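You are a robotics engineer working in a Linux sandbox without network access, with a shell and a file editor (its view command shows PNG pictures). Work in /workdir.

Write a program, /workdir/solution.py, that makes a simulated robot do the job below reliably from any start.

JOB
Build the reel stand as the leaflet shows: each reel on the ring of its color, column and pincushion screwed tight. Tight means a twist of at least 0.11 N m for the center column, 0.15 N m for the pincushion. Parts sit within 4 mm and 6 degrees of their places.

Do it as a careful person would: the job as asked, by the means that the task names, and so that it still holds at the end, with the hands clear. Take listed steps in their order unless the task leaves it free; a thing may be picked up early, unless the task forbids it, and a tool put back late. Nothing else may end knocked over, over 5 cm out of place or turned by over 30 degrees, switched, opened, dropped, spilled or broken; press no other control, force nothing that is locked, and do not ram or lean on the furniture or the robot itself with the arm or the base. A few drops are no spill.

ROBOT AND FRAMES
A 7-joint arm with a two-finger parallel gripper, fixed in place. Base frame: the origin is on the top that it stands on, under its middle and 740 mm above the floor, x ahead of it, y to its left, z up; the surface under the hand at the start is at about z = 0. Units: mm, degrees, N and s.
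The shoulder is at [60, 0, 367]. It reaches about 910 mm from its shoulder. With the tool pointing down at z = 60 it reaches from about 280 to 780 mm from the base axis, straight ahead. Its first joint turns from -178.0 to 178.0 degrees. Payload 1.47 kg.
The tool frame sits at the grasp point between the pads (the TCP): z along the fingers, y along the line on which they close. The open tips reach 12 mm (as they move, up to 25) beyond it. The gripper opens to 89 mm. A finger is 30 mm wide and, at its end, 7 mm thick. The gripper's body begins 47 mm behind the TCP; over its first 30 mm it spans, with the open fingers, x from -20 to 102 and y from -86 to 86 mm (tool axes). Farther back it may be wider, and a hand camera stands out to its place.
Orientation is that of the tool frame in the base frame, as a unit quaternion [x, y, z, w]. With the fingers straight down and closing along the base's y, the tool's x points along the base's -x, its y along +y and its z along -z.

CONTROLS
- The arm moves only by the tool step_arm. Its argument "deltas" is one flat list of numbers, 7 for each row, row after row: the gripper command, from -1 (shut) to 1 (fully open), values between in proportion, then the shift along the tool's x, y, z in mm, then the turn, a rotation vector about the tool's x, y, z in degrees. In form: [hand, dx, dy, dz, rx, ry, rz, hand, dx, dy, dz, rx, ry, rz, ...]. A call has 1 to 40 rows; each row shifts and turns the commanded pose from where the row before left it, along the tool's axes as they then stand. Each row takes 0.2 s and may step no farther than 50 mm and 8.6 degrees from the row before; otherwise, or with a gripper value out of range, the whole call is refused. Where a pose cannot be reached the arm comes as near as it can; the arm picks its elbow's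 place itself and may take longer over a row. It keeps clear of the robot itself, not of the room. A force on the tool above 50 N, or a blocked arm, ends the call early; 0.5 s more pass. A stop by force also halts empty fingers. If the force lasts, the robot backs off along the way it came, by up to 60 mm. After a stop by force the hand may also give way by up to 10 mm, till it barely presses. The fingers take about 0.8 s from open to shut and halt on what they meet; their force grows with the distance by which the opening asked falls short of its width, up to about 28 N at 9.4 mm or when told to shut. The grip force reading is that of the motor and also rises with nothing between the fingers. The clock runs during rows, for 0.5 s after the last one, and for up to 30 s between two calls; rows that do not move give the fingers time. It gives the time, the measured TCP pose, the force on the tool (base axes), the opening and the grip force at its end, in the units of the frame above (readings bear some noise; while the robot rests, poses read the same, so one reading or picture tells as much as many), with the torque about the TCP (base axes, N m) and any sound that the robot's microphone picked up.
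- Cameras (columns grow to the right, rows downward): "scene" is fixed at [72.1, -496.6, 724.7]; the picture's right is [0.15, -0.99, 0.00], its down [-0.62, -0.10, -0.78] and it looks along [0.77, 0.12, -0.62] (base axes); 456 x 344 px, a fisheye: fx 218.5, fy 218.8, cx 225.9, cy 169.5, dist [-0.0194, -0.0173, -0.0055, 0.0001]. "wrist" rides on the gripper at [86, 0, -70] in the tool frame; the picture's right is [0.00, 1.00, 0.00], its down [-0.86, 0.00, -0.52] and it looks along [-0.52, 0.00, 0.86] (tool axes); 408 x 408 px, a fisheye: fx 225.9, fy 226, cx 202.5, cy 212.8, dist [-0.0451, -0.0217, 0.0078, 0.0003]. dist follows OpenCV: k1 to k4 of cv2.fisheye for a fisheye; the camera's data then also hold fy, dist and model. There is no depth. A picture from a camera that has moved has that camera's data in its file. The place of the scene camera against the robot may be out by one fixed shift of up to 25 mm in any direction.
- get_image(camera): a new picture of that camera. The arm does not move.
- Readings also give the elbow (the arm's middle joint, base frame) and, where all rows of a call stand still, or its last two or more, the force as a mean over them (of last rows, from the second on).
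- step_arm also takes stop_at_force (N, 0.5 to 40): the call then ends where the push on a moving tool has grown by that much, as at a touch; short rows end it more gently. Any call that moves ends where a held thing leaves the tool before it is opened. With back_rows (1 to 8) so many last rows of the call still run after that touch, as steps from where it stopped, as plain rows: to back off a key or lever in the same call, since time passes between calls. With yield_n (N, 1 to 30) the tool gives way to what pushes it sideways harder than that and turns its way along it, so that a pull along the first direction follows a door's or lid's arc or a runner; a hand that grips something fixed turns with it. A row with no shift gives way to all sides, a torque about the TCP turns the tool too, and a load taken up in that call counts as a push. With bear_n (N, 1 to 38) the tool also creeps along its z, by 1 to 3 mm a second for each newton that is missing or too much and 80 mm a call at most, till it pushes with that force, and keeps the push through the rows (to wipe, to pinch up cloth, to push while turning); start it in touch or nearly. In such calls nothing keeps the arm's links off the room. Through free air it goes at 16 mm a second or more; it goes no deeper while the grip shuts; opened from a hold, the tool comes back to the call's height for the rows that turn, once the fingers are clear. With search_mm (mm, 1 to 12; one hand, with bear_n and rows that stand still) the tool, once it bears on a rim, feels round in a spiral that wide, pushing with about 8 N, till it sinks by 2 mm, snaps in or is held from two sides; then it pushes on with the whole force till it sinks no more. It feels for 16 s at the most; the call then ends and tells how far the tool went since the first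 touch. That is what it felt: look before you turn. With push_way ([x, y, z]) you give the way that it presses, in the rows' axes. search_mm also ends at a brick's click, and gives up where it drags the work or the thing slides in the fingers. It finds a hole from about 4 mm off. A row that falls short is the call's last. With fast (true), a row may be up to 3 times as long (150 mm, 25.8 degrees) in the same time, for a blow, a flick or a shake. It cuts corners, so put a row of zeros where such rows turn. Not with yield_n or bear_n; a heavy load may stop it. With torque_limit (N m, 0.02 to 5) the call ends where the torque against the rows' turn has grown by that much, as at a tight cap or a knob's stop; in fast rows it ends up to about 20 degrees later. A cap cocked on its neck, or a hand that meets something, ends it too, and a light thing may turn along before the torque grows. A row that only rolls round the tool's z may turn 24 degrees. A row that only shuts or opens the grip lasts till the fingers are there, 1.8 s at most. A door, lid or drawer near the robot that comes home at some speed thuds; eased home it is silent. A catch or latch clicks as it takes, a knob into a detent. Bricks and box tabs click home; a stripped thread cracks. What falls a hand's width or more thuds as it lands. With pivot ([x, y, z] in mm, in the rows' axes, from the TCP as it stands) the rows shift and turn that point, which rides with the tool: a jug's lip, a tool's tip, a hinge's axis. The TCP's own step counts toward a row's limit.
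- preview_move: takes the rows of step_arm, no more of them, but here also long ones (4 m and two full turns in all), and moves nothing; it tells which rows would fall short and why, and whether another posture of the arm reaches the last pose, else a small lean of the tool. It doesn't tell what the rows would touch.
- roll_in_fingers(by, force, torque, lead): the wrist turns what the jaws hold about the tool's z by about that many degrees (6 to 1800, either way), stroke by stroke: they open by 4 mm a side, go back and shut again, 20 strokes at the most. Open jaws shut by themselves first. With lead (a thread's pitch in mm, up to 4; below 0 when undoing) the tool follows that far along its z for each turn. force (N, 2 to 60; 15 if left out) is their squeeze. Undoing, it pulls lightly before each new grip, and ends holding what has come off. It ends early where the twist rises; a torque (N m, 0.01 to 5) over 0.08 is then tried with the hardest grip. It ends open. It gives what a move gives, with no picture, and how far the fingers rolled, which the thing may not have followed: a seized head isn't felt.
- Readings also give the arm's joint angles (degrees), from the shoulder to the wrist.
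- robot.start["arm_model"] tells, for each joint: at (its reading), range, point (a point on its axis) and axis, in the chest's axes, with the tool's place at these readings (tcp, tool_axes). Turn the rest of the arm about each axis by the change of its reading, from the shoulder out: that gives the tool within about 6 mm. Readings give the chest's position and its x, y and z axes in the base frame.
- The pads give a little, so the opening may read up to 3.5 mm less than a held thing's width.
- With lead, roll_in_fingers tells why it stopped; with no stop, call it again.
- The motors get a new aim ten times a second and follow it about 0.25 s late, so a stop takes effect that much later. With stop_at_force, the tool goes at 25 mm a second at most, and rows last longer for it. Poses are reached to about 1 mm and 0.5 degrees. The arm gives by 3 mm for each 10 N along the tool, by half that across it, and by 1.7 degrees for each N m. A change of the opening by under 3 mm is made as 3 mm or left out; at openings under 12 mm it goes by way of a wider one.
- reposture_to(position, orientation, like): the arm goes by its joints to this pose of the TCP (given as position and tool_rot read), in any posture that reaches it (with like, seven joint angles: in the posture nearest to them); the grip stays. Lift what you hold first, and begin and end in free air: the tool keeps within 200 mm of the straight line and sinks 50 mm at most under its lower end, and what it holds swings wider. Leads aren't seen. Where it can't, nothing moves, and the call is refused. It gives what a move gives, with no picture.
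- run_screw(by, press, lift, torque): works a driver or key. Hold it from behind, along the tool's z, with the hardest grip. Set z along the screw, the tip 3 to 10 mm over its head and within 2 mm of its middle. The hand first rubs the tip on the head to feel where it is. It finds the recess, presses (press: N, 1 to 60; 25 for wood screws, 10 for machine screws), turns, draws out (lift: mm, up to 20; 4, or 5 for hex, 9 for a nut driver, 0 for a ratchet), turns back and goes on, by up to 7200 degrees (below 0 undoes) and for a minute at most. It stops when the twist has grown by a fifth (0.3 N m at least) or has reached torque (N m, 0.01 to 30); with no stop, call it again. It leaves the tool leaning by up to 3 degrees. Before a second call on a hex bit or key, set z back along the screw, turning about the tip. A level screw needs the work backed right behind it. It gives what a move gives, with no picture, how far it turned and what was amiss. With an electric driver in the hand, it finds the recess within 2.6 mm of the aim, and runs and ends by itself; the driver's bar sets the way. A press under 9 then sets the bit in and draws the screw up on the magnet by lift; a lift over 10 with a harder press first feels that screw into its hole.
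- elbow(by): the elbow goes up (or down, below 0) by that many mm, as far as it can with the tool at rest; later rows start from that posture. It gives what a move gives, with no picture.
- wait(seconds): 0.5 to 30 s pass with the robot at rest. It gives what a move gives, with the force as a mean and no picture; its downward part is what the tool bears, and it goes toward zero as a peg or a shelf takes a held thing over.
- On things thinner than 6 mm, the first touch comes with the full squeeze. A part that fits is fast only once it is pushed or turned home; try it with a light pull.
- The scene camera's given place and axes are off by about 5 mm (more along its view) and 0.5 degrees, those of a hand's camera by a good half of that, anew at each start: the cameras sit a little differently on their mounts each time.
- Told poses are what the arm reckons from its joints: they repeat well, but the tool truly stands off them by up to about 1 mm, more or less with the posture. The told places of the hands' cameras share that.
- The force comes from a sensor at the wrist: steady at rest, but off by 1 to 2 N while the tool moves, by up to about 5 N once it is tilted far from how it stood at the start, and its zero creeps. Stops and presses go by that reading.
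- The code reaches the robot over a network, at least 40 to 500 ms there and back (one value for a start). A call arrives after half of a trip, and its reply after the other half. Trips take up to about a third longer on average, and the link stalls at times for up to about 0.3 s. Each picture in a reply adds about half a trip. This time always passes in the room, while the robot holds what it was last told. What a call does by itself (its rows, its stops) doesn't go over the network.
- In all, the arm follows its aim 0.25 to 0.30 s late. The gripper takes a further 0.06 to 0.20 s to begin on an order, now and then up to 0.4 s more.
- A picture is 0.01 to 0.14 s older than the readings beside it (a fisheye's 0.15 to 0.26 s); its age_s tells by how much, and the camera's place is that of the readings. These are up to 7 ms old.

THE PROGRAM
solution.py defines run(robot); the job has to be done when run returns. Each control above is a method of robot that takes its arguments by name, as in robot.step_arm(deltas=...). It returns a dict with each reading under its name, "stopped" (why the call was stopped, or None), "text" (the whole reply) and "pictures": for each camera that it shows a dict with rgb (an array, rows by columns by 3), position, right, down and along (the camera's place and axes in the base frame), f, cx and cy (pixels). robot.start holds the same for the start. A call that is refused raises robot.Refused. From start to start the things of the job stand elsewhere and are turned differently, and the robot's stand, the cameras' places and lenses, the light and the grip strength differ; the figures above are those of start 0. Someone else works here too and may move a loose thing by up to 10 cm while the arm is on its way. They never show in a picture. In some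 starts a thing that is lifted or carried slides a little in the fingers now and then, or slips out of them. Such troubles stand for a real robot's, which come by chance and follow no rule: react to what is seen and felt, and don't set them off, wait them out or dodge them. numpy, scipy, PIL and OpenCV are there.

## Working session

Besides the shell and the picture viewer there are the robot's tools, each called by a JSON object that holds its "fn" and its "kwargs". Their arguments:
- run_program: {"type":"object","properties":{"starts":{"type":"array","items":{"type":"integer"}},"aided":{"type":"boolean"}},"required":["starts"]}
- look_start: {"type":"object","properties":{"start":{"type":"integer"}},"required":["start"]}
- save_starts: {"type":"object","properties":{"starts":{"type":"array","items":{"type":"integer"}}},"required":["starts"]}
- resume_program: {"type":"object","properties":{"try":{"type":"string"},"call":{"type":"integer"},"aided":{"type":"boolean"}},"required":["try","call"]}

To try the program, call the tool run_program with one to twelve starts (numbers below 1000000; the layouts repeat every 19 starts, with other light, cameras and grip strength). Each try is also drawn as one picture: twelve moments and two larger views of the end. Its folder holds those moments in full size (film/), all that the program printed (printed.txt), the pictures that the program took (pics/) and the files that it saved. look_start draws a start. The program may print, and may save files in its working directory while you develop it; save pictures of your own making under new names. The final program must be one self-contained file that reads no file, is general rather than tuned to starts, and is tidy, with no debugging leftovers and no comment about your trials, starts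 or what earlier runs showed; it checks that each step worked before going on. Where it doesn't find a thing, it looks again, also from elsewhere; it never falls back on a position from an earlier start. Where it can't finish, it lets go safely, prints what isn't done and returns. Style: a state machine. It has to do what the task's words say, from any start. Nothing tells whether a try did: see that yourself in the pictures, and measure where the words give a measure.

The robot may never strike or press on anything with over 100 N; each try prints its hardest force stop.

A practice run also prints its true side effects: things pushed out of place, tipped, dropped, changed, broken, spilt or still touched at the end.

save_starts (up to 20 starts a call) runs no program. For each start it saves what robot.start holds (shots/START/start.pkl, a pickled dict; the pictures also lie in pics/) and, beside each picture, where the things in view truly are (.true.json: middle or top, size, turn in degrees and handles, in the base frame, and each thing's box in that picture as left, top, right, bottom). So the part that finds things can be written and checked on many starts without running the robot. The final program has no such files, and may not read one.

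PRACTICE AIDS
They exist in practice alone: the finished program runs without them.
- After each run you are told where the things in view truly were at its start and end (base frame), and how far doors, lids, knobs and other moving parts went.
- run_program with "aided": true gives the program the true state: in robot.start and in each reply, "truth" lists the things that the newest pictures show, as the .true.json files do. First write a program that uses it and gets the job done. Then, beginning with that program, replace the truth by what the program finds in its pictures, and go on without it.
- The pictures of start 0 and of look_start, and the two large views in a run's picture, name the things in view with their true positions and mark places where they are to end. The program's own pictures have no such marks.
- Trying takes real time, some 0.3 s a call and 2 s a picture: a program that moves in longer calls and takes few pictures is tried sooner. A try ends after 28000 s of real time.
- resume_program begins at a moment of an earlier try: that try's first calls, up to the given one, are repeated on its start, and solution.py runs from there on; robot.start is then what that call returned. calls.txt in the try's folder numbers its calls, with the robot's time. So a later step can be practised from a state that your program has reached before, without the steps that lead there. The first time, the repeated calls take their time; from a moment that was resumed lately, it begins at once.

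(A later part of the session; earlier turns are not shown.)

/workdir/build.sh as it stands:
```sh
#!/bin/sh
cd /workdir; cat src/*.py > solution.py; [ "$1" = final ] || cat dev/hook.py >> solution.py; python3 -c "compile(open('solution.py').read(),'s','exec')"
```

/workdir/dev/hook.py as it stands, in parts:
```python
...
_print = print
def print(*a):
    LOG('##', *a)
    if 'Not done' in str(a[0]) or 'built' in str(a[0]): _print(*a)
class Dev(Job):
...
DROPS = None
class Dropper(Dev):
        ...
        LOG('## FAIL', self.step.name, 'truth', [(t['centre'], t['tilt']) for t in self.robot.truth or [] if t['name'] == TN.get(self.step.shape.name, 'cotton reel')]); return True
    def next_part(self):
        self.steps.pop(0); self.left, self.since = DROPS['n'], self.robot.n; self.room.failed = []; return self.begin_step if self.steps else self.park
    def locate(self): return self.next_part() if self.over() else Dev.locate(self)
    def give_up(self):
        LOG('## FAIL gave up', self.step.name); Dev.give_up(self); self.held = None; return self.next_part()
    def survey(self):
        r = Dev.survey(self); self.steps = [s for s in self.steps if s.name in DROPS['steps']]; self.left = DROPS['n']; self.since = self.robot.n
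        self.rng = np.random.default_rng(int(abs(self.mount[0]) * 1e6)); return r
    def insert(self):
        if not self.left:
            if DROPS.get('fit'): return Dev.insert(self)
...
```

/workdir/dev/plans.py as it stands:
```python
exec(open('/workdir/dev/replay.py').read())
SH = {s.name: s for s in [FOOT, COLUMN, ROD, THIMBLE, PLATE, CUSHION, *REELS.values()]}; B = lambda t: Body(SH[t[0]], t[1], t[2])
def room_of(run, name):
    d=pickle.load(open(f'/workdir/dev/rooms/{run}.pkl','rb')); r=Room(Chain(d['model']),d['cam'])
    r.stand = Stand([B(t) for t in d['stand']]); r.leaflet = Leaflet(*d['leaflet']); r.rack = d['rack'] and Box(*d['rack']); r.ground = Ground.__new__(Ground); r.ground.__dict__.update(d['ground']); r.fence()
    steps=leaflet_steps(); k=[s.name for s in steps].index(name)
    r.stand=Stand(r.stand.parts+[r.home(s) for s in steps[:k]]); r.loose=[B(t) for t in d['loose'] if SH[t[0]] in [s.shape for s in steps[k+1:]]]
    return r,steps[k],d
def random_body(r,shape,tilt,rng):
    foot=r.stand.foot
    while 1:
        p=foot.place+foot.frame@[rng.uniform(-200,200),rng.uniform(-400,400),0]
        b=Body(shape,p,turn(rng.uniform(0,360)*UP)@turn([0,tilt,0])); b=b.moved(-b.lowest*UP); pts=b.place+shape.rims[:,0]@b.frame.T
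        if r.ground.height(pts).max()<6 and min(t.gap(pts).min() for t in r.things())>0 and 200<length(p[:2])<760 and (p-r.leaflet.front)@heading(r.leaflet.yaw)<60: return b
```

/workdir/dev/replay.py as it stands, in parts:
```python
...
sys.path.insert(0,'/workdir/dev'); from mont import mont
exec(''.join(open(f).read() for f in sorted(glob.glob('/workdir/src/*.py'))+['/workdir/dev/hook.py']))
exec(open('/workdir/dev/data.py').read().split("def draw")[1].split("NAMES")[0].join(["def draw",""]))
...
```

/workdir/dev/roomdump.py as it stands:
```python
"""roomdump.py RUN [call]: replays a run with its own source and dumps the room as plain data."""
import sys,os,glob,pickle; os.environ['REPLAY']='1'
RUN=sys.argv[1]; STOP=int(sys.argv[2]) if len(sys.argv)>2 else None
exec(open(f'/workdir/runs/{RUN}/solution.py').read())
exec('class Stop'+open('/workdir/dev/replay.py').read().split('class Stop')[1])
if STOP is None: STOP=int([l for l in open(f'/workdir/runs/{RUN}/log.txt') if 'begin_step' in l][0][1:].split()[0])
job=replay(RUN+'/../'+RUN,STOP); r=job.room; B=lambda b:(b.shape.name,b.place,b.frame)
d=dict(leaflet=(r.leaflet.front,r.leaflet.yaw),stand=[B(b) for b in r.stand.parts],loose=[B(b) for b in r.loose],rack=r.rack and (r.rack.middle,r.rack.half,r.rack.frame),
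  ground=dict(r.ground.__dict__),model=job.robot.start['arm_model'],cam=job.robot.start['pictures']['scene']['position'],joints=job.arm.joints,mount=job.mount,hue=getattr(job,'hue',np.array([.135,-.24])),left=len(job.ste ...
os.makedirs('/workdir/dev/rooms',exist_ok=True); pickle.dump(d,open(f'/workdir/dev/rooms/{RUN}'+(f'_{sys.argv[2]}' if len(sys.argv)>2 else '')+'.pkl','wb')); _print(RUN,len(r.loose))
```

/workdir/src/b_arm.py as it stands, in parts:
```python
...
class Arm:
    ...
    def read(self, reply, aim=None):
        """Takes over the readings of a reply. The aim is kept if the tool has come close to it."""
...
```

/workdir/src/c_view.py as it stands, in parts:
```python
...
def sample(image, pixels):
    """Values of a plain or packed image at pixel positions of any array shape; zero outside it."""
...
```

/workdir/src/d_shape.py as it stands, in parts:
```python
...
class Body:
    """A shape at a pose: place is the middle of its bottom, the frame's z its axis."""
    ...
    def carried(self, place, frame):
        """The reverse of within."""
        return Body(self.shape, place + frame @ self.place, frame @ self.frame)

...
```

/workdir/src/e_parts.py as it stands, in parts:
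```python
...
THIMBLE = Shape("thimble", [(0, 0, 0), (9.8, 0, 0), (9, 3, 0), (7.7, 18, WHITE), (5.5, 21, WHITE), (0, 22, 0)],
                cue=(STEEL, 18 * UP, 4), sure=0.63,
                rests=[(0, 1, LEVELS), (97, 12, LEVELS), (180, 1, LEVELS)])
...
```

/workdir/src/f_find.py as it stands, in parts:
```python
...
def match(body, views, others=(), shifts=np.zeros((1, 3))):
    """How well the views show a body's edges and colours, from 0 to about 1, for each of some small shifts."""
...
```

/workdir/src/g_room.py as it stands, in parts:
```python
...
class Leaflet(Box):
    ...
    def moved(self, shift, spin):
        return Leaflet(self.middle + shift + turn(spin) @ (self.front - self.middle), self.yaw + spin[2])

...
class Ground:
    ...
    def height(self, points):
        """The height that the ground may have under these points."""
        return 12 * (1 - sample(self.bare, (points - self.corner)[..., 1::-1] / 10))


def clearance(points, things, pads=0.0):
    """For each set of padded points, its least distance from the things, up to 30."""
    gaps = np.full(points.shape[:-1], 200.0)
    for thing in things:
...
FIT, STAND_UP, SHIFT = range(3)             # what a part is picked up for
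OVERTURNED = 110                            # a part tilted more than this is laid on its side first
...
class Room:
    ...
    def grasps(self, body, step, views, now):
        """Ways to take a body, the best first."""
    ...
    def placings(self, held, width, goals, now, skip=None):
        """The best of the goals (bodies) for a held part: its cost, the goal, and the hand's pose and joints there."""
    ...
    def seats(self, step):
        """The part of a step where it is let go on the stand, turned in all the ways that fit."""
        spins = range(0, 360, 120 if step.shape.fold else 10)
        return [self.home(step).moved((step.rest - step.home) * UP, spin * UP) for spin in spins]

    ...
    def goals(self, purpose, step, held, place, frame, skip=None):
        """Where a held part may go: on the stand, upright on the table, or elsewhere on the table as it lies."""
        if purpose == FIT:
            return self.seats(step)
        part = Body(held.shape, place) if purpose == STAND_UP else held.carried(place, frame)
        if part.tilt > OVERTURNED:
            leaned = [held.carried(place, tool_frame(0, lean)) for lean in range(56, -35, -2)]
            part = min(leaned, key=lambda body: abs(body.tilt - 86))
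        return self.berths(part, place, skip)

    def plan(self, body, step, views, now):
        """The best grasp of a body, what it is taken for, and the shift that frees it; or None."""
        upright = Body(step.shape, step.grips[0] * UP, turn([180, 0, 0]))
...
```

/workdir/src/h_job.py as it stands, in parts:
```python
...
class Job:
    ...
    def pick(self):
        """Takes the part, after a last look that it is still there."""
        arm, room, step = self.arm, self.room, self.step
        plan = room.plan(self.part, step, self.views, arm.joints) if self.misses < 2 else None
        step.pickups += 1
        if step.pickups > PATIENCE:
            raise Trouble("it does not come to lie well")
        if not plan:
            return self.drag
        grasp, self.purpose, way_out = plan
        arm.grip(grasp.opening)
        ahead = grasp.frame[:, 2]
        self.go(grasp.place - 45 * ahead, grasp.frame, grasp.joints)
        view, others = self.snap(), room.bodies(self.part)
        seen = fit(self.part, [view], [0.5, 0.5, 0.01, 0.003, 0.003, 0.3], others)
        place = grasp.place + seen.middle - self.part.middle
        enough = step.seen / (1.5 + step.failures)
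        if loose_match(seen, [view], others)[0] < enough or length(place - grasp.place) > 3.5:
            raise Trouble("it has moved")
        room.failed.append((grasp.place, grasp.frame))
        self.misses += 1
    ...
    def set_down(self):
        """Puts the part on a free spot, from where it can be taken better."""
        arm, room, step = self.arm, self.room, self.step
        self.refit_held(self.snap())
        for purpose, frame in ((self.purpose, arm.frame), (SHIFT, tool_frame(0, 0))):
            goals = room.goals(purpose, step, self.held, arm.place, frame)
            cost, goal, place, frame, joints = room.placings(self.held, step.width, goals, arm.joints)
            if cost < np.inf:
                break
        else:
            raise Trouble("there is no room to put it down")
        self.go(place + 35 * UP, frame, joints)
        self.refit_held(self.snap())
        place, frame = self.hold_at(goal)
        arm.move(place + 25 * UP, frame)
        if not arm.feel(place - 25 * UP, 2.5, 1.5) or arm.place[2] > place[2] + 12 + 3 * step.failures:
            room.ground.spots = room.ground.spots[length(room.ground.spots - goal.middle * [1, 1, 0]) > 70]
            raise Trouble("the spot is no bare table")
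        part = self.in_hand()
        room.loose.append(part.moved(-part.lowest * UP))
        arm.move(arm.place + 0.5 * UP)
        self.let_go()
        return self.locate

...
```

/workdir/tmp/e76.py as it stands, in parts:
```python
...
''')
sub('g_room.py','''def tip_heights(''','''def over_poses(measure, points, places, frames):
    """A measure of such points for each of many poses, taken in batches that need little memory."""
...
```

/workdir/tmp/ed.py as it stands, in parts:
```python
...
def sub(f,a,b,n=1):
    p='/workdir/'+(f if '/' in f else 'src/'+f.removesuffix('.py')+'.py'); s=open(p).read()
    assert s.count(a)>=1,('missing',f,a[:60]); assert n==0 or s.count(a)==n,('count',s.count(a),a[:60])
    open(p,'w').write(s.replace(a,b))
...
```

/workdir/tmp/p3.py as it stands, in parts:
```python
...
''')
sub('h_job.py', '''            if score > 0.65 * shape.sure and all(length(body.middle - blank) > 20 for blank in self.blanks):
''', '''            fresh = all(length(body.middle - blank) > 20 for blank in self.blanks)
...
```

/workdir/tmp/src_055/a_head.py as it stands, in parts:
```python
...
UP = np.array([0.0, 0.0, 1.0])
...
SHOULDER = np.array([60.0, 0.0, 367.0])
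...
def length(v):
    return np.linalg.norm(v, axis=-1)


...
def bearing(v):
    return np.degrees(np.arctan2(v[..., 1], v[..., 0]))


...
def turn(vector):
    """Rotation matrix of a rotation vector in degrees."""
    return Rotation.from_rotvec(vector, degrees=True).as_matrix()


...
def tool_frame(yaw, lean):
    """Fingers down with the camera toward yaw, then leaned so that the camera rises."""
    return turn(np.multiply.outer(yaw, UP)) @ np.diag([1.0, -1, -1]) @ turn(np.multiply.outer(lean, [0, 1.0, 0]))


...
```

```bash
cd /workdir; cat > dev/d.sh <<'EOF'
#!/bin/bash
# compact story of a drop run
for r in /workdir/runs/$1*; do echo "== ${r##*/}"; grep "^##\|^  held\|^  part" $r/log.txt | grep -v "on purpose\|built" | sed -E 's/^  part \[ *([-0-9]+)[.0-9]* +([-0-9]+)[.0-9]* +([-0-9]+).*tilt ([0-9]+\/[0-9]+)/@\1,\2,\3 t\4/; s/^  held \[[^]]*\] ([0-9]+)[.0-9]* w ([0-9.]+) purpose ([0-9]).*/L\1 w\2 P\3/; s/^## //; s/the arm was stopped .*held thing left.*/LEFT/; s/^[a-z ]*: //; s/DROP [a-z ]*/DROP/; s/ after ([0-9]+) failures/ f\1/' | cut -c1-70 | uniq -c | sed -E 's/^ *1 //; s/^ +//' | paste -sd'|'; done
EOF
chmod +x dev/d.sh; dev/d.sh 060; ls -la tmp/r90_*
```

```text
== 060_start170
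@138,-239,19 t0/0|L0 w18.40 P0|DROP[ 257. -405.] f0 28 calls|@171,-435,9 t97/96|L60 w16.30 P2|@618,-60,9 t97/96|L45 w16.10 P0|DROP[ 404. -293.] f1 86 calls|not at its place|it is not to be seen|@336,-254,36 t97/96|L90 w20.40 P2|@620,-59,9 t97/96|L44 w16.30 P0|in place, 1.9 mm and 0.0 degrees off
== 060_start171
@220,-652,19 t0/0|L0 w17.60 P0|DROP[386. -94.] f0 30 calls|@400,-122,8 t97/96|L75 w20.40 P2|@60,-618,9 t97/96|L44 w16.00 P0|DROP[ 374. -252.] f1 80 calls|@431,-262,9 t97/96|L90 w20.40 P2|@99,-561,8 t97/96|L44 w16.40 P0|BADFIT [ 6  0 -3]|SLID [ 6 -1 -3] left 6|SLID [ 6 -1 -1] left 6|SLID [ 6  0 -1] left 4|in place, 2.6 mm and 0.1 degrees off
== 060_start172
@250,-40,19 t0/0|L14 w18.10 P0|DROP[ 342. -255.] f0 27 calls|@350,-269,8 t97/96|DRAG|@348,-270,5 t97/96|L59 w17.20 P2|SLID [ 4  0 -2] left 4|SLID [ 4  0 -1] left 4|@647,30,8 t97/96|L89 w20.40 P2|@646,29,9 t97/96|L90 w20.00 P2|@646,29,9 t97/96|L89 w20.40 P2|@647,29,8 t97/96|L90 w20.40 P2|@647,29,9 t97/96|L90 w20.40 P2|@647,29,9 t97/96|L89 w20.40 P2|@645,29,9 t97/96|L89 w20.40 P2|@646,29,9 t97/96|L89 w20.40 P2|@645,29,9 t97/96|it does not come to lie well|FAIL thimble truth [([646.0, 30.0, 9.0], 96)]
== 060_start173
@85,-158,19 t0/0|L30 w18.80 P0|DROP[491. 225.] f0 32 calls|@470,217,17 t97/96|L90 w20.40 P2|@469,465,8 t97/96|L90 w20.40 P2|@388,364,9 t97/96|L90 w20.40 P2|@388,364,9 t97/96|L89 w20.40 P2|@389,364,8 t97/96|L89 w20.40 P2|@389,364,9 t97/96|L90 w20.40 P2|@391,365,9 t97/96|L89 w20.40 P2|@388,364,9 t97/96|L90 w20.40 P2|@388,363,9 t97/96|L90 w20.40 P2|@389,364,9 t97/96|L89 w20.40 P2|@389,364,9 t97/96|it does not come to lie well|FAIL thimble truth [([391.0, 364.0, 9.0], 96)]
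== 060_start174
@157,-92,19 t0/0|L29 w19.20 P0|DROP[489.  57.] f0 30 calls|@464,77,10 t97/96|L90 w20.40 P2|LEFT|@660,241,9 t97/98|L89 w20.00 P2|@620,14,9 t97/96|L44 w16.00 P0|DROP[593. 174.] f2 124 calls|2 it is not to be seen|FAIL thimble truth [([629.0, 114.0, 11.0], 119)]
== 060_start175
@104,-221,19 t0/0|L14 w18.40 P0|DROP[ 495. -326.] f0 29 calls|@436,-290,8 t97/98|DRAG|@437,-287,10 t97/98|DRAG|@436,-290,9 t97/98|DRAG|@438,-287,9 t97/98|DRAG|@444,-298,9 t97/96|DRAG|@440,-309,9 t97/96|DRAG|@437,-320,9 t97/96|DRAG|@437,-333,9 t97/98|L89 w20.00 P2|@571,18,9 t97/96|L45 w15.90 P0|DROP[ 336. -359.] f1 234 calls|@379,-281,34 t97/98|L90 w20.00 P2|@569,20,9 t97/98|L44 w16.40 P0|in place, 1.3 mm and 0.2 degrees off
== 060_start176
@122,-199,19 t0/0|L14 w18.90 P0|DROP[ 227. -374.] f0 28 calls|@251,-320,9 t97/96|LEFT|@251,-321,9 t97/97|L90 w19.60 P2|@524,311,10 t97/98|L90 w20.10 P2|@525,311,9 t97/96|L90 w20.40 P2|BADFIT [-2  0  2]|@525,308,9 t97/96|L90 w20.40 P2|@524,307,9 t97/96|L90 w20.40 P2|BADFIT [0 0 2]|@526,309,9 t97/96|L90 w20.40 P2|@526,307,9 t97/96|L90 w20.40 P2|@526,307,9 t97/96|L90 w20.40 P2|BADFIT [ 0 -1  2]|@524,313,9 t97/96|L89 w20.40 P2|BADFIT [-1  0  2]|FAIL thimble truth [([525.0, 309.0, 42.0], 96)]
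== 060_start177
@142,-215,19 t0/0|L15 w18.40 P0|DROP[ 581. -217.] f0 29 calls|@554,-236,18 t97/96|L90 w20.30 P2|SLID [-2  1  0] left 1|@564,-62,9 t97/96|L45 w16.30 P0|DROP[ 259. -209.] f1 83 calls|@386,-143,9 t97/98|L90 w19.20 P2|@523,-21,9 t97/96|L45 w16.00 P0|in place, 1.0 mm and 0.2 degrees off
-rw-r--r-- 1 agent agent 1071417 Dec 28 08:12 tmp/r90_0.pkl
-rw-r--r-- 1 agent agent 1070110 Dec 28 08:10 tmp/r90_1.pkl
```

```bash
cd /workdir; export OMP_NUM_THREADS=1; python3 tmp/t91.py; (for r in 172 173; do python3 dev/roomdump.py 060_start$r; done) & (for r in 176 174; do python3 dev/roomdump.py 060_start$r; done); wait; cat > tmp/t100.py <<'EOF'
exec(open('/workdir/dev/plans.py').read())
clutter=lambda views,points: np.zeros(len(points))
for run,p in ((172,(646,29)),(173,(388,364)),(176,(525,309))):
    r,step,d=room_of(f'060_start{run}','thimble'); p=np.r_[p,0.]
    for spin in (-40,-20,0,20,40):
        b=Body(THIMBLE,p,turn((bearing(SHOULDER-p)+spin)*UP)@turn([0,97,0])); b=b.moved((p-b.middle)*[1,1,0]-b.lowest*UP)
        G=[g for g in r.grasps(b,step,[],d['joints']) if abs(g.lean)<=45]
        _print(run,spin,[(float(g.lean),round(g.cost,1),round(float(r.placings(g.held,step.width,r.seats(step),d['joints'],b)[0]),1)) for g in G[:4]])
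EOF
python3 tmp/t100.py
```

```text
survey 55 inside 55 top 55 true [0.55 0.6  0.63 0.69 0.72] false [0.   0.15 0.33 0.44] cls wrong 0 err [1.  1.5 2.5] cpu 1.3
seek 232 inside 106 top 96 true [0.   0.1  0.52 0.66 0.72] false [0.37 0.58 0.67 0.91] cls wrong 3 err [0.9 2.  6.5] cpu 5.0
locate 463 inside 220 top 214 true [0.   0.56 0.63 0.69 0.75] false [0.25 0.37 0.45 0.71] cls wrong 0 err [0.8 1.4 2.6] cpu 3.0
stopped at 52 reposture_to
060_start172 10
stopped at 51 reposture_to
060_start176 10
stopped at 56 reposture_to
060_start173 10
stopped at 53 reposture_to
060_start174 10
172 -40 []
172 -20 []
172 0 []
172 20 [(-45.0, np.float64(8.8), inf), (-45.0, np.float64(9.8), inf)]
172 40 [(-45.0, np.float64(8.1), inf), (-45.0, np.float64(8.3), inf), (-45.0, np.float64(9.1), inf), (-45.0, np.float64(9.3), inf)]
173 -40 []
173 -20 [(-45.0, np.float64(6.3), inf), (-45.0, np.float64(6.6), inf), (-45.0, np.float64(7.3), inf), (-45.0, np.float64(7.6), inf)]
173 0 [(-45.0, np.float64(5.3), inf), (-45.0, np.float64(5.5), inf), (-45.0, np.float64(6.3), inf), (-45.0, np.float64(6.4), inf)]
173 20 [(-45.0, np.float64(6.6), inf), (-45.0, np.float64(6.9), inf), (-45.0, np.float64(7.6), inf), (-45.0, np.float64(7.9), inf)]
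173 40 [(-45.0, np.float64(9.0), inf), (-45.0, np.float64(10.0), inf)]
176 -40 [(-45.0, np.float64(10.6), inf), (-45.0, np.float64(11.0), inf), (-45.0, np.float64(11.6), inf), (-45.0, np.float64(12.0), inf)]
176 -20 [(-45.0, np.float64(6.4), inf), (-45.0, np.float64(6.6), inf), (-45.0, np.float64(7.4), inf), (-45.0, np.float64(7.6), inf)]
176 0 [(-45.0, np.float64(5.3), inf), (-45.0, np.float64(5.4), inf), (-45.0, np.float64(6.3), inf), (-45.0, np.float64(6.4), inf)]
176 20 [(-45.0, np.float64(6.4), inf), (-45.0, np.float64(6.6), inf), (-45.0, np.float64(7.4), inf), (-45.0, np.float64(7.6), inf)]
176 40 [(-45.0, np.float64(9.3), inf), (-45.0, np.float64(9.5), inf), (-45.0, np.float64(10.3), inf), (-45.0, np.float64(10.5), inf)]
```

```bash
cd /workdir/tmp; export OMP_NUM_THREADS=1; cat > e1.py <<'EOF'
from ed import *
sub('g_room.py','''        if part.tilt > OVERTURNED:
            leaned = [held.carried(place, tool_frame(0, lean)) for lean in range(56, -35, -2)]
            part = min(leaned, key=lambda body: abs(body.tilt - 86))
''','''        leaned = [held.carried(place, tool_frame(0, lean)) for lean in range(56, -35, -2)]
        if part.tilt > OVERTURNED:
            part = min(leaned, key=lambda body: abs(body.tilt - 86))
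        elif purpose == STAND_UP and held.shape is THIMBLE:     # nearly upright will do: it rocks onto its rim
            part = min(leaned, key=lambda body: body.tilt)
''',1)
sub('g_room.py','''        return 12 * (1 - sample(self.bare, (points - self.corner)[..., 1::-1] / 10))
''','''        return 12 * (1 - sample(self.bare, (points - self.corner)[..., 1::-1] / 10))

    def shun(self, place):
        """Nothing is to be put down around this place any more."""
        self.spots = self.spots[length(self.spots - place * [1, 1, 0]) > 70]
''',1)
sub('h_job.py','''            room.ground.spots = room.ground.spots[length(room.ground.spots - goal.middle * [1, 1, 0]) > 70]
''','''            room.ground.shun(goal.middle)
''',1)
sub('h_job.py','''        grasp, self.purpose, way_out = plan
''','''        grasp, self.purpose, way_out = plan
        if self.purpose == SHIFT and step.pickups > 1:
            room.ground.shun(self.part.middle)
''',1)
EOF
python3 e1.py; cd ..; cat > tmp/t100.py <<'EOF'
exec(open('/workdir/dev/plans.py').read())
clutter=lambda views,points: np.zeros(len(points))
for run,p in ((172,(646,29)),(173,(388,364)),(176,(525,309)),(174,(620,14))):
    r,step,d=room_of(f'060_start{run}','thimble'); p=np.r_[p,0.]; step.pickups=1
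    for spin in (0,20):
        b=Body(THIMBLE,p,turn((bearing(SHOULDER-p)+spin)*UP)@turn([0,97,0])); b=b.moved((p-b.middle)*[1,1,0]-b.lowest*UP)
        g,purpose,_=r.plan(b,step,[],d['joints']); c,goal,place,frame,J=r.placings(g.held,step.width,r.goals(purpose,step,g.held,g.place,g.frame,b),d['joints'],b)
        _print(run,spin,purpose,g.lean,round(g.cost,1),g.held.place,'->',round(c,1),goal.place,round(goal.tilt),round(goal.lowest,1),J.round())
EOF
python3 tmp/t100.py
```

```text
172 0 2 -90.0 4.9 [ 9.5 -0.  20. ] -> 0.8 [475.3 276.1   9.8] 97 0.0 [ 34.  36.  -0. 128.   0.   9.  -0.]
172 20 2 -90.0 4.8 [ 9.5  0.  20. ] -> 0.8 [475.3 276.1   9.8] 97 0.0 [ 34.  36.  -0. 128.   0.   9.  -0.]
173 0 1 -45.0 6.4 [ 3.1 -0.  35.4] -> 0.4 [411.2 265.6   1.9] 11 0.0 [36. 52.  1. 91. -1. 71.  1.]
173 20 1 -45.0 7.9 [ 3.1  0.  35.4] -> 0.4 [411.2 265.6   1.9] 11 0.0 [36. 52.  1. 91. -1. 71.  1.]
176 0 1 -45.0 6.4 [ 3.1  0.  35.4] -> 0.5 [386.4 310.6   1.9] 11 0.0 [ 49.  53.  -1.  90.  -8.  71. -10.]
176 20 1 -45.0 7.6 [ 3.1  0.  35.4] -> 0.5 [386.4 310.6   1.9] 11 0.0 [ 49.  53.  -1.  90.  -8.  71. -10.]
174 0 2 -90.0 4.7 [ 9.5  0.  20. ] -> 0.7 [408.6 302.8   9.8] 97 0.0 [ 41.  33.  -0. 136.   1.   4.  -0.]
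174 20 2 -90.0 4.7 [ 9.5  0.  20. ] -> 0.7 [408.6 302.8   9.8] 97 0.0 [ 41.  33.  -0. 136.   1.   4.  -0.]
```

```bash
cd /workdir; python3 - <<'EOF'
s=open('/workdir/dev/hook.py').read()
a=s.index('    def next_part(self):'); b=s.index('    def locate(self): return')
s=s[:a]+'''    def next_part(self):
        name = self.steps.pop(0).name; gone = {'centre column': ['top plate', 'pincushion'], 'top plate': ['pincushion']}.get(name, [name[12:]] * name.startswith('rod'))
        if DROPS.get('fit'): self.steps = [s for s in self.steps if s.name not in gone]
        self.room.failed = []; return self.begin_step if self.steps else self.park
    current = None
    def begin_step(self):
        if self.steps and self.step is not self.current:
            self.current, self.since = self.step, self.robot.n; self.left = DROPS['n'] * (self.step.name in DROPS.get('drop', DROPS['steps']))
        return Dev.begin_step(self)
'''+s[b:]
s=s.replace("self.steps = [s for s in self.steps if s.name in DROPS['steps']]; self.left = DROPS['n']; self.since = self.robot.n","DROPS.setdefault('steps', [s.name for s in self.steps]); self.steps = [s for s in self.steps if s.name in DROPS['steps']]")
open('/workdir/dev/hook.py','w').write(s)
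EOF
./build.sh; echo "DROPS = dict(n=1, cap=400, fit=True, drop=['centre column','rod for the blue reel','green reel','blue reel','thimble','top plate','pincushion'])" >> solution.py; cp -r src tmp/src_061
```

```text
(no output)
```

{"fn": "run_program", "kwargs": {"starts": [178,179,180,181,182,183,184,185,186,187], "aided": true}}

```text
start 178: the program ran to its end; ended at 2470 s after 1445 calls; force stops 0; side effects: none; picture: runs/061_start178/film.png
truly, at the start (base frame, mm): brass rod middle [638.0, 157.0, 52.0], turned 49.0 degrees; cotton reel middle [492.0, 226.0, 23.0], turned 15.0 degrees; brass rod middle [605.0, 120.0, 52.0], turned 49.0 degrees; cotton reel middle [444.0, 94.0, 27.0], turned -108.0 degrees; brass rod middle [572.0, 82.0, 52.0], turned 49.0 degrees; cotton reel middle [557.0, 309.0, 23.0], turned 83.0 degrees; top plate middle [209.0, -216.0, 26.0], turned -135.0 degrees; thimble middle [193.0, -129.0, 19.0], turned 45.0 degrees; center column middle [259.0, -302.0, 20.0], turned -126.0 degrees; pincushion middle [258.0, -103.0, 31.0], turned 45.0 degrees; stand foot middle [396.0, 0.0, 21.0], turned -135.0 degrees; reel board middle [575.0, 146.0, 16.0], turned -131.0 degrees; stand leaflet middle [439.0, -342.0, 133.0], turned -133.0 degrees; small neck band middle [741.0, 104.0, 2.0], its own corners [[660.0, 73.0, 1.0], [706.0, 25.0, 1.0], [709.0, 24.0, 2.0], [661.0, 70.0, 3.0]], 56% lying open; top parts board middle [240.0, -184.0, 9.0], turned -135.0 degrees
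truly, at the end (base frame, mm): cotton reel middle [405.0, 39.0, 49.0], turned 149.0 degrees; cotton reel middle [425.0, -29.0, 49.0], turned 29.0 degrees; cotton reel middle [356.0, -12.0, 49.0], turned -132.0 degrees; top plate middle [395.0, -1.0, 95.0], turned -136.0 degrees; thimble middle [349.0, 46.0, 37.0], turned -84.0 degrees; pincushion middle [396.0, -1.0, 127.0], turned -66.0 degrees; stand foot middle [396.0, -1.0, 21.0], turned -135.0 degrees; reel board middle [575.0, 146.0, 16.0], turned -131.0 degrees; top parts board middle [240.0, -186.0, 9.0], turned -135.0 degrees; stand leaflet middle [440.0, -343.0, 133.0], turned -133.0 degrees; small neck band middle [741.0, 104.0, 2.0], its own corners [[660.0, 73.0, 1.0], [706.0, 25.0, 1.0], [709.0, 24.0, 2.0], [661.0, 70.0, 3.0]], 56% lying open
The reel stand is built.

start 179: the program ran to its end; ended at 2459 s after 1398 calls; force stops 0; side effects: none; picture: runs/061_start179/film.png
truly, at the start (base frame, mm): brass rod middle [654.0, -333.0, 52.0], turned 2.0 degrees; cotton reel middle [704.0, -184.0, 23.0], turned 28.0 degrees; brass rod middle [604.0, -335.0, 52.0], turned 2.0 degrees; cotton reel middle [552.0, -197.0, 23.0], turned 149.0 degrees; brass rod middle [554.0, -337.0, 52.0], turned 2.0 degrees; cotton reel middle [732.0, -305.0, 17.0], turned 103.0 degrees; top plate middle [95.0, -306.0, 26.0], turned -178.0 degrees; thimble middle [142.0, -233.0, 19.0], turned 2.0 degrees; center column middle [194.0, -341.0, 21.0], turned -98.0 degrees; pincushion middle [208.0, -257.0, 31.0], turned 2.0 degrees; stand foot middle [380.0, -280.0, 21.0], turned 180.0 degrees; reel board middle [603.0, -295.0, 16.0], turned -178.0 degrees; top parts board middle [140.0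, -305.0, 9.0], turned -178.0 degrees
truly, at the end (base frame, mm): cotton reel middle [381.0, -321.0, 49.0], turned -25.0 degrees; cotton reel middle [344.0, -261.0, 49.0], turned -7.0 degrees; top plate middle [380.0, -281.0, 95.0], turned -62.0 degrees; thimble middle [381.0, -216.0, 37.0], turned 178.0 degrees; pincushion middle [380.0, -280.0, 127.0], turned -107.0 degrees; stand foot middle [380.0, -280.0, 21.0], turned 180.0 degrees; top parts board middle [140.0, -305.0, 9.0], turned -178.0 degrees; reel board middle [603.0, -295.0, 16.0], turned -178.0 degrees; stand leaflet middle [139.0, -517.0, 133.0], turned 180.0 degrees
The reel stand is built.

start 180: the program ran to its end; ended at 2330 s after 1577 calls; force stops 0; side effects: none; picture: runs/061_start180/film.png
truly, at the start (base frame, mm): brass rod middle [610.0, -330.0, 52.0], turned 0.0 degrees; cotton reel middle [581.0, -247.0, 31.0], turned 173.0 degrees; brass rod middle [560.0, -330.0, 52.0], turned 0.0 degrees; cotton reel middle [512.0, -174.0, 17.0], turned 4.0 degrees; brass rod middle [510.0, -330.0, 52.0], turned 0.0 degrees; cotton reel middle [646.0, -287.0, 31.0], turned 20.0 degrees; top plate middle [45.0, -300.0, 26.0], turned 180.0 degrees; thimble middle [95.0, -228.0, 19.0], turned 0.0 degrees; center column middle [173.0, -398.0, 19.0], turned -131.0 degrees; pincushion middle [160.0, -255.0, 31.0], turned 0.0 degrees; stand foot middle [330.0, -280.0, 21.0], turned 180.0 degrees; reel board middle [560.0, -290.0, 16.0], turned -180.0 degrees
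truly, at the end (base frame, mm): cotton reel middle [331.0, -320.0, 49.0], turned 167.0 degrees; cotton reel middle [293.0, -260.0, 49.0], turned -105.0 degrees; top plate middle [330.0, -279.0, 95.0], turned 178.0 degrees; thimble middle [332.0, -214.0, 37.0], turned 120.0 degrees; pincushion middle [330.0, -280.0, 127.0], turned -101.0 degrees; stand foot middle [330.0, -280.0, 21.0], turned 180.0 degrees; top parts board middle [90.0, -300.0, 9.0], turned 180.0 degrees; reel board middle [561.0, -291.0, 16.0], turned -180.0 degrees; stand leaflet middle [58.0, -559.0, 133.0], turned 178.0 degrees
The reel stand is built.

start 181: the program ran to its end; ended at 3350 s after 1896 calls; force stops 0; side effects: none; picture: runs/061_start181/film.png
truly, at the start (base frame, mm): brass rod middle [660.0, -330.0, 52.0], turned 0.0 degrees; cotton reel middle [747.0, -308.0, 23.0], turned 13.0 degrees; brass rod middle [610.0, -330.0, 52.0], turned 0.0 degrees; cotton reel middle [491.0, -398.0, 17.0], turned 101.0 degrees; brass rod middle [560.0, -330.0, 52.0], turned 0.0 degrees; cotton reel middle [627.0, -263.0, 31.0], turned 111.0 degrees; top plate middle [97.0, -284.0, 26.0], turned 177.0 degrees; thimble middle [151.0, -215.0, 19.0], turned -3.0 degrees; center column middle [250.0, -405.0, 13.0], turned -44.0 degrees; pincushion middle [214.0, -245.0, 31.0], turned -3.0 degrees; stand foot middle [380.0, -280.0, 21.0], turned 180.0 degrees
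truly, at the end (base frame, mm): brass rod middle [344.0, -259.0, 54.0], turned 30.0 degrees; cotton reel middle [414.0, -259.0, 49.0], turned -156.0 degrees; brass rod middle [413.0, -259.0, 54.0], turned 165.0 degrees; cotton reel middle [378.0, -319.0, 49.0], turned 175.0 degrees; brass rod middle [379.0, -319.0, 54.0], turned 47.0 degrees; cotton reel middle [345.0, -258.0, 49.0], turned 86.0 degrees; top plate middle [455.0, -253.0, 50.0], turned -122.0 degrees; thimble middle [625.0, -235.0, 17.0], turned 82.0 degrees; center column middle [380.0, -279.0, 71.0], turned -15.0 degrees; pincushion middle [214.0, -245.0, 31.0], turned -3.0 degrees; reel board middle [610.0, -290.0, 16.0], turned -180.0 degrees; grey cardigan middle [909.0, -245.0, 28.0], its own corners (two of the hem, then the upper outer ends) [[983.0, -253.0, 3.0], [830.0, -315.0, 3.0], [854.0, -244.0, 5.0], [911.0, -188.0, 2.0]], the middle of its top edge [936.0, -303.0, 2.0], 16% lying open; stand foot middle [380.0, -279.0, 21.0], turned -180.0 degrees
The reel stand is built.

start 182: the program ran to its end; ended at 2447 s after 1635 calls; force stops 1, the hardest at 50 N; side effects: none; picture: runs/061_start182/film.png
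truly, at the start (base frame, mm): brass rod middle [594.0, 198.0, 52.0], turned 45.0 degrees; cotton reel middle [511.0, 185.0, 31.0], turned 62.0 degrees; brass rod middle [559.0, 162.0, 52.0], turned 45.0 degrees; cotton reel middle [681.0, 168.0, 19.0], turned -108.0 degrees; brass rod middle [523.0, 127.0, 52.0], turned 45.0 degrees; cotton reel middle [469.0, 266.0, 26.0], turned 178.0 degrees; top plate middle [180.0, -173.0, 26.0], turned -127.0 degrees; thimble middle [153.0, -89.0, 19.0], turned 53.0 degrees; center column middle [215.0, -265.0, 21.0], turned 172.0 degrees; pincushion middle [214.0, -54.0, 31.0], turned 53.0 degrees; stand leaflet middle [364.0, -331.0, 133.0], turned -137.0 degrees; stand foot middle [361.0, 35.0, 21.0], turned -135.0 degrees; top parts board middle [207.0, -137.0, 9.0], turned -127.0 degrees
truly, at the end (base frame, mm): cotton reel middle [370.0, 76.0, 49.0], turned -165.0 degrees; cotton reel middle [391.0, 7.0, 49.0], turned 131.0 degrees; brass rod middle [391.0, 7.0, 54.0], turned 90.0 degrees; cotton reel middle [322.0, 24.0, 49.0], turned 52.0 degrees; top plate middle [360.0, 36.0, 95.0], turned -135.0 degrees; thimble middle [316.0, 83.0, 37.0], turned 118.0 degrees; center column middle [361.0, 36.0, 71.0], turned -26.0 degrees; pincushion middle [361.0, 36.0, 127.0], turned -125.0 degrees; stand foot middle [361.0, 36.0, 21.0], turned -135.0 degrees; reel board middle [530.0, 191.0, 16.0], turned -135.0 degrees; top parts board middle [207.0, -137.0, 9.0], turned -127.0 degrees; stand leaflet middle [364.0, -331.0, 133.0], turned -137.0 degrees; small neck band middle [706.0, 139.0, 2.0], its own corners [[625.0, 108.0, 1.0], [671.0, 61.0, 1.0], [674.0, 60.0, 2.0], [626.0, 106.0, 3.0]], 55% lying open
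The reel stand is built.

start 183: the program ran to its end; ended at 2507 s after 1515 calls; force stops 0; side effects: none; picture: runs/061_start183/film.png
truly, at the start (base frame, mm): brass rod middle [560.0, -330.0, 52.0], turned 0.0 degrees; cotton reel middle [511.0, -172.0, 23.0], turned 178.0 degrees; brass rod middle [510.0, -330.0, 52.0], turned 0.0 degrees; cotton reel middle [436.0, -186.0, 17.0], turned -171.0 degrees; brass rod middle [460.0, -330.0, 52.0], turned 0.0 degrees; cotton reel middle [504.0, -276.0, 31.0], turned -132.0 degrees; top plate middle [-1.0, -308.0, 26.0], turned 179.0 degrees; thimble middle [50.0, -237.0, 19.0], turned -1.0 degrees; center column middle [249.0, -407.0, 13.0], turned -89.0 degrees; pincushion middle [115.0, -265.0, 31.0], turned -1.0 degrees; reel board middle [510.0, -290.0, 16.0], turned -180.0 degrees; stand foot middle [280.0, -280.0, 21.0], turned 180.0 degrees
truly, at the end (base frame, mm): cotton reel middle [315.0, -258.0, 49.0], turned -50.0 degrees; cotton reel middle [280.0, -321.0, 49.0], turned 76.0 degrees; top plate middle [280.0, -280.0, 95.0], turned -61.0 degrees; thimble middle [282.0, -214.0, 37.0], turned -82.0 degrees; pincushion middle [280.0, -280.0, 127.0], turned 123.0 degrees; stand foot middle [280.0, -280.0, 21.0], turned -180.0 degrees; reel board middle [510.0, -290.0, 16.0], turned 180.0 degrees; top parts board middle [44.0, -308.0, 9.0], turned 179.0 degrees; stand leaflet middle [23.0, -549.0, 133.0], turned -176.0 degrees; small neck band middle [597.0, -450.0, 2.0], its own corners [[518.0, -415.0, 1.0], [517.0, -481.0, 1.0], [518.0, -484.0, 2.0], [518.0, -418.0, 3.0]], 56% lying open
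The reel stand is built.

start 184: the program ran to its end; ended at 2139 s after 1375 calls; force stops 0; side effects: none; picture: runs/061_start184/film.png
truly, at the start (base frame, mm): brass rod middle [660.0, -330.0, 52.0], turned 0.0 degrees; cotton reel middle [651.0, -189.0, 23.0], turned 113.0 degrees; brass rod middle [610.0, -330.0, 52.0], turned 0.0 degrees; cotton reel middle [486.0, -224.0, 17.0], turned 90.0 degrees; brass rod middle [560.0, -330.0, 52.0], turned 0.0 degrees; cotton reel middle [725.0, -255.0, 23.0], turned 148.0 degrees; top plate middle [101.0, -282.0, 26.0], turned -172.0 degrees; thimble middle [140.0, -203.0, 19.0], turned 8.0 degrees; center column middle [209.0, -357.0, 21.0], turned 176.0 degrees; pincushion middle [208.0, -221.0, 31.0], turned 8.0 degrees; stand foot middle [380.0, -280.0, 21.0], turned -180.0 degrees; reel board middle [610.0, -290.0, 16.0], turned 180.0 degrees; small neck band middle [697.0, -450.0, 2.0], its own corners [[618.0, -415.0, 1.0], [617.0, -481.0, 1.0], [618.0, -484.0, 2.0], [618.0, -418.0, 3.0]], 56% lying open; top parts board middle [145.0, -275.0, 9.0], turned -172.0 degrees
truly, at the end (base frame, mm): brass rod middle [189.0, -365.0, 3.0], turned -81.0 degrees; cotton reel middle [414.0, -259.0, 49.0], turned -118.0 degrees; cotton reel middle [725.0, -255.0, 23.0], turned 148.0 degrees; top plate middle [380.0, -280.0, 95.0], turned -177.0 degrees; thimble middle [380.0, -215.0, 37.0], turned 83.0 degrees; pincushion middle [379.0, -280.0, 127.0], turned 99.0 degrees; stand foot middle [379.0, -280.0, 21.0], turned 180.0 degrees; top parts board middle [148.0, -272.0, 9.0], turned -173.0 degrees; reel board middle [610.0, -290.0, 16.0], turned 180.0 degrees; stand leaflet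 middle [122.0, -523.0, 133.0], turned -177.0 degrees
The reel stand is built.

start 185: the program ran to its end; ended at 3120 s after 1577 calls; force stops 0; side effects: none; picture: runs/061_start185/film.png
truly, at the start (base frame, mm): brass rod middle [280.0, 510.0, 52.0], turned 90.0 degrees; cotton reel middle [174.0, 466.0, 31.0], turned -152.0 degrees; brass rod middle [280.0, 460.0, 52.0], turned 90.0 degrees; cotton reel middle [241.0, 390.0, 31.0], turned -136.0 degrees; brass rod middle [280.0, 410.0, 52.0], turned 90.0 degrees; cotton reel middle [215.0, 584.0, 17.0], turned -173.0 degrees; top plate middle [250.0, -55.0, 26.0], turned -90.0 degrees; thimble middle [178.0, -5.0, 19.0], turned 90.0 degrees; center column middle [373.0, -11.0, 13.0], turned 144.0 degrees; pincushion middle [357.0, 86.0, 28.0], turned 11.0 degrees; reel board middle [240.0, 460.0, 16.0], turned -90.0 degrees; small neck band middle [400.0, 548.0, 2.0], its own corners [[365.0, 468.0, 1.0], [431.0, 468.0, 1.0], [434.0, 469.0, 2.0], [367.0, 468.0, 3.0]], 56% lying open; stand foot middle [230.0, 230.0, 21.0], turned -90.0 degrees
truly, at the end (base frame, mm): brass rod middle [98.0, 352.0, 3.0], turned 36.0 degrees; cotton reel middle [208.0, 265.0, 49.0], turned -34.0 degrees; cotton reel middle [268.0, 229.0, 49.0], turned 41.0 degrees; brass rod middle [269.0, 230.0, 54.0], turned 128.0 degrees; cotton reel middle [215.0, 585.0, 17.0], turned -173.0 degrees; top plate middle [228.0, 230.0, 95.0], turned -91.0 degrees; thimble middle [605.0, 285.0, 11.0], turned 116.0 degrees; center column middle [229.0, 230.0, 71.0], turned 173.0 degrees; pincushion middle [229.0, 230.0, 127.0], turned -133.0 degrees; stand foot middle [229.0, 230.0, 21.0], turned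 -90.0 degrees; top parts board middle [250.0, -10.0, 9.0], turned -90.0 degrees; stand leaflet middle [505.0, -8.0, 133.0], turned -94.0 degrees; reel board middle [240.0, 460.0, 16.0], turned -90.0 degrees
The reel stand is built.

start 186: the program ran to its end; ended at 2961 s after 1834 calls; force stops 0; side effects: none; picture: runs/061_start186/film.png
truly, at the start (base frame, mm): brass rod middle [330.0, 560.0, 52.0], turned 90.0 degrees; cotton reel middle [182.0, 650.0, 23.0], turned 127.0 degrees; brass rod middle [330.0, 510.0, 52.0], turned 90.0 degrees; cotton reel middle [345.0, 380.0, 17.0], turned 18.0 degrees; brass rod middle [330.0, 460.0, 52.0], turned 90.0 degrees; cotton reel middle [196.0, 491.0, 27.0], turned 125.0 degrees; top plate middle [288.0, -4.0, 26.0], turned -93.0 degrees; thimble middle [219.0, 50.0, 19.0], turned 87.0 degrees; center column middle [307.0, 180.0, 15.0], turned -68.0 degrees; pincushion middle [250.0, 113.0, 31.0], turned 87.0 degrees; stand foot middle [280.0, 280.0, 21.0], turned -90.0 degrees; stand leaflet middle [539.0, 41.0, 133.0], turned -83.0 degrees; reel board middle [290.0, 510.0, 16.0], turned -90.0 degrees; small neck band middle [450.0, 597.0, 2.0], its own corners [[415.0, 518.0, 1.0], [481.0, 517.0, 1.0], [484.0, 518.0, 2.0], [418.0, 518.0, 3.0]], 56% lying open
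truly, at the end (base frame, mm): brass rod middle [260.0, 244.0, 54.0], turned 41.0 degrees; cotton reel middle [258.0, 315.0, 49.0], turned -105.0 degrees; cotton reel middle [322.0, 281.0, 49.0], turned 5.0 degrees; cotton reel middle [261.0, 244.0, 49.0], turned 95.0 degrees; top plate middle [280.0, 280.0, 95.0], turned -92.0 degrees; thimble middle [-24.0, 618.0, 11.0], turned 16.0 degrees; pincushion middle [280.0, 280.0, 127.0], turned 87.0 degrees; stand foot middle [280.0, 280.0, 21.0], turned -90.0 degrees; reel board middle [290.0, 510.0, 16.0], turned -90.0 degrees; top parts board middle [292.0, 39.0, 9.0], turned -94.0 degrees; stand leaflet middle [539.0, 41.0, 133.0], turned -83.0 degrees; small neck band middle [450.0, 597.0, 2.0], its own corners [[415.0, 518.0, 1.0], [481.0, 517.0, 1.0], [484.0, 518.0, 2.0], [418.0, 518.0, 3.0]], 56% lying open
The reel stand is built.

start 187: the program ran to its end; ended at 3726 s after 2196 calls; force stops 0; side effects: none; picture: runs/061_start187/film.png
truly, at the start (base frame, mm): brass rod middle [330.0, 560.0, 52.0], turned 90.0 degrees; cotton reel middle [232.0, 499.0, 31.0], turned 123.0 degrees; brass rod middle [330.0, 510.0, 52.0], turned 90.0 degrees; cotton reel middle [210.0, 386.0, 17.0], turned 172.0 degrees; brass rod middle [330.0, 460.0, 52.0], turned 90.0 degrees; cotton reel middle [257.0, 640.0, 23.0], turned 167.0 degrees; top plate middle [293.0, -3.0, 26.0], turned -88.0 degrees; thimble middle [219.0, 45.0, 19.0], turned 92.0 degrees; center column middle [377.0, -7.0, 21.0], turned -148.0 degrees; pincushion middle [245.0, 111.0, 31.0], turned 92.0 degrees; stand foot middle [280.0, 280.0, 21.0], turned -90.0 degrees; reel board middle [290.0, 510.0, 16.0],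 turned -90.0 degrees; small neck band middle [450.0, 598.0, 2.0], its own corners [[415.0, 518.0, 1.0], [481.0, 518.0, 1.0], [484.0, 519.0, 2.0], [417.0, 518.0, 3.0]], 56% lying open
truly, at the end (base frame, mm): cotton reel middle [258.0, 314.0, 49.0], turned -98.0 degrees; brass rod middle [258.0, 315.0, 54.0], turned -106.0 degrees; cotton reel middle [320.0, 280.0, 49.0], turned 156.0 degrees; top plate middle [280.0, 279.0, 95.0], turned 150.0 degrees; thimble middle [159.0, 492.0, 9.0], turned 171.0 degrees; pincushion middle [279.0, 280.0, 127.0], turned -27.0 degrees; stand foot middle [279.0, 280.0, 21.0], turned -90.0 degrees; reel board middle [290.0, 510.0, 16.0], turned -90.0 degrees; top parts board middle [292.0, 42.0, 9.0], turned -88.0 degrees; stand leaflet middle [567.0, 49.0, 133.0], turned -91.0 degrees; small neck band middle [450.0, 598.0, 2.0], its own corners [[415.0, 518.0, 1.0], [481.0, 518.0, 1.0], [484.0, 519.0, 2.0], [417.0, 518.0, 3.0]], 56% lying open
The reel stand is built.
```

```bash
cd /workdir; cat > dev/d.py <<'EOF'
import sys,glob,re
"""story of each drop: only those with trouble are spelt out"""
tot={}
for r in sorted(glob.glob(f'/workdir/runs/{sys.argv[1]}*')):
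    cur=None; S=[]; n=0
    for l in open(r+'/log.txt'):
        l=l.rstrip()
        if m:=re.match(r'\[(\d+) ',l): n=int(m[1])
        if m:=re.match(r'## DROP ([a-z ]+?) \[',l): cur=[m[1],n,[]]; S.append(cur); continue
        if not cur or 'on purpose' in l: continue
        t=None
        if m:=re.match(r'  part \[ *(\S+) +(\S+) +([^\] ]+).*T(\[.*\]) tilt (\S+)',l):
            e=max(abs(float(x)) for x in m[4].strip('[]').split()); t=f"@{float(m[1]):.0f},{float(m[2]):.0f},{float(m[3]):.0f} t{m[5]}"+(f' ERR{e:.0f}' if e>3 else '')
        elif m:=re.match(r'  held \[.*\] (\d+)\S* w (\S+) purpose (\d)',l): t=f'L{m[1]}P{m[3]}'
        elif l.startswith('## '): t=re.sub(r'^[a-z ]*: ','',l[3:]); t='LEFT' if 'held thing left' in t else t[:90 if 'FAIL' in t else 34]
        if t:
            cur[2].append(t)
            if t.startswith('in place') or t.startswith('FAIL'):
                ok=t[0]=='i'; cur.append(ok); cur[1]=(cur[1],n); tot.setdefault(cur[0],[]).append(ok); cur=None
    for name,span,story,*ok in S:
        if ok!=[True] or span[1]-span[0]>int((sys.argv+[300])[2]):
            out=[]
            for t in story:
                if out and out[-1][0]==t: out[-1][1]+=1
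                else: out.append([t,1])
            print(r[-3:],name,span,'|'.join(t+(f' x{k}' if k>1 else '') for t,k in out)[:int((sys.argv+[0,520])[3] if len(sys.argv)>3 else 520)])
print({k:f'{sum(v)}/{len(v)}' for k,v in tot.items()})
EOF
python3 dev/d.py 061 260
```

```text
181 thimble (1048, 1461) not at its place|it is not to be seen x2|@406,-334,36 t97/96|L90P2|@622,-80,8 t97/96|L45P0|LEFT|FAIL thimble truth [([621.0, -80.0, 9.0], 96)]
181 top plate (1486, 1894) not at its place|it is not to be seen x2|FAIL top plate truth [([455.0, -253.0, 50.0], 57)]
183 rod for the blue reel (444, 735) not at its place|@332,-196,19 t68/114|L75P0|GAUGE [ 5.2 -0.  -1.4]|SLID [ 2  0 12] left 12|SLID [ 2 -1 12] left 12|SLID [ 1 -1 12] left 12|SLID [ 1  0 11] left 11|SLID [ 1 -1 12] left 12|GAUGE [-1.3  0.   0.3]|SLID [ 3 -1 11] left 12|SLID [ 2 -1 11] left 11|SLID [ 2 -1 12] left 12|SLID [ 3 -1 11] left 12|SLID [ 2  0 11] left 12|SLID [ 2 -1 11] left 12|GAUGE [-0.1  0.   0. ]|SLID [ 2  0 11] left 12|SLID [ 2 -1 11] left 11|SLID [ 3 -2 11] left 12|SLID [ 2 -1 11] left 12|SLID [ 3 -1 12] left 12 x2|GAUGE [ 0.3 -0.  -0.
184 rod for the blue reel (408, 720) @190,-366,2 t90/90|the fingers missed it|@191,-366,3 t91/90|the fingers missed it|@191,-366,1 t92/90|DRAG|@190,-366,1 t91/90|the fingers missed it|@190,-366,3 t89/90|the fingers missed it|@190,-366,2 t89/90|DRAG|@189,-365,1 t89/90|the fingers missed it|@188,-365,1 t92/90|the fingers met something above it|@189,-365,2 t91/90|DRAG|@189,-365,1 t91/90|the fingers missed it|@189,-365,2 t88/90|it does not come to lie well|@188,-366,2 t90/90|it does not come to lie well|FAIL gave up rod for the blue reel
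185 rod for the blue reel (439, 619) @415,510,5 t91/90|L59P0|no clear way for the arm x9|FAIL gave up rod for the blue reel
185 thimble (847, 1254) @197,544,19 t180/180|L164P2|@108,466,10 t180/180|L164P2|@386,328,11 t180/180|L164P2|@404,409,11 t180/180|L164P2|@508,304,11 t180/180|the fingers missed it|@606,284,10 t180/180|DRAG|it is not to be seen|FAIL thimble truth []
186 thimble (943, 1354) not at its place|@287,132,17 t97/98|DRAG|@288,133,18 t97/96|DRAG|@299,120,19 t180/180|L179P2|@103,565,10 t180/180|L165P2|@62,494,10 t180/180|L164P2|@-18,495,10 t180/180|L164P2|@159,435,11 t180/180|L164P2|@81,414,11 t180/180|L164P2|@2,415,12 t180/180|L164P2|@15,556,10 t180/180|L165P2|@-24,619,11 t180/180|it does not come to lie well|FAIL thimble truth [([-24.0, 618.0, 11.0], 180)]
186 pincushion (1544, 1811) @412,94,28 t87/88|L60P2|@481,361,28 t88/88|L75P2|@460,440,28 t89/88|L60P2|@240,661,28 t88/88|L30P1|@80,341,22 t0/0|L0P0|in place, 0.9 mm and 0.5 degrees o
187 thimble (1081, 1450) @423,216,9 t97/98|L89P2|@440,380,10 t97/98|L89P2|@441,459,9 t97/98|L90P2|@158,482,10 t97/96|the fingers met something above it|@158,481,9 t97/96|the fingers met something above it|@158,481,10 t97/96|DRAG|@159,488,10 t97/96|the fingers met something above it|@159,486,10 t97/96|the fingers met something above it|@160,487,10 t97/96|DRAG|@159,492,10 t97/98|the fingers met something above it|@159,492,10 t97/98|it does not come to lie well|@159,492,10 t97/98|it does not come to lie well|@159,492,10 t97/98|it does not com
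187 top plate (1474, 1833) not at its place|@194,349,24 t15/18|the fingers missed it|@201,366,26 t0/17|L0P0|SLID [-2  1  2] left 3 x3|SLID [-2  1  2] left 2|SLID [-2  0  2] left 3|SLID [-2  1  2] left 3|SLID [-2  1  1] left 3|SLID [-2  1  1] left 2|SLID [-2  1  2] left 3|SLID [-2  1  1] left 2|SLID [-2  1  2] left 3|SLID [-2  1  1] left 3|SLID [-2  1  2] left 3|SLID [-2  1  1] left 3 x2|SLID [-2  1  1] left 2|SLID [-2  1  1] left 3 x2|SLID [-2  1  2] left 2|SLID [-2  1  1] left 3|SLID [-2  0  2] left 2|SLID [-3  1  1] left 3|SLID [-2  1  1] 
187 pincushion (1902, 2173) not at its place|@453,147,27 t90/90|L60P2|@520,380,27 t88/88|L74P2|@160,620,28 t90/88|L60P2|@100,660,28 t88/88|L29P1|@60,319,22 t0/0|L0P0|in place, 0.5 mm and 0.4 degrees o
{'centre column': '10/10', 'rod for the blue reel': '8/10', 'green reel': '10/10', 'blue reel': '8/8', 'thimble': '6/10', 'top plate': '9/10', 'pincushion': '9/9'}
```

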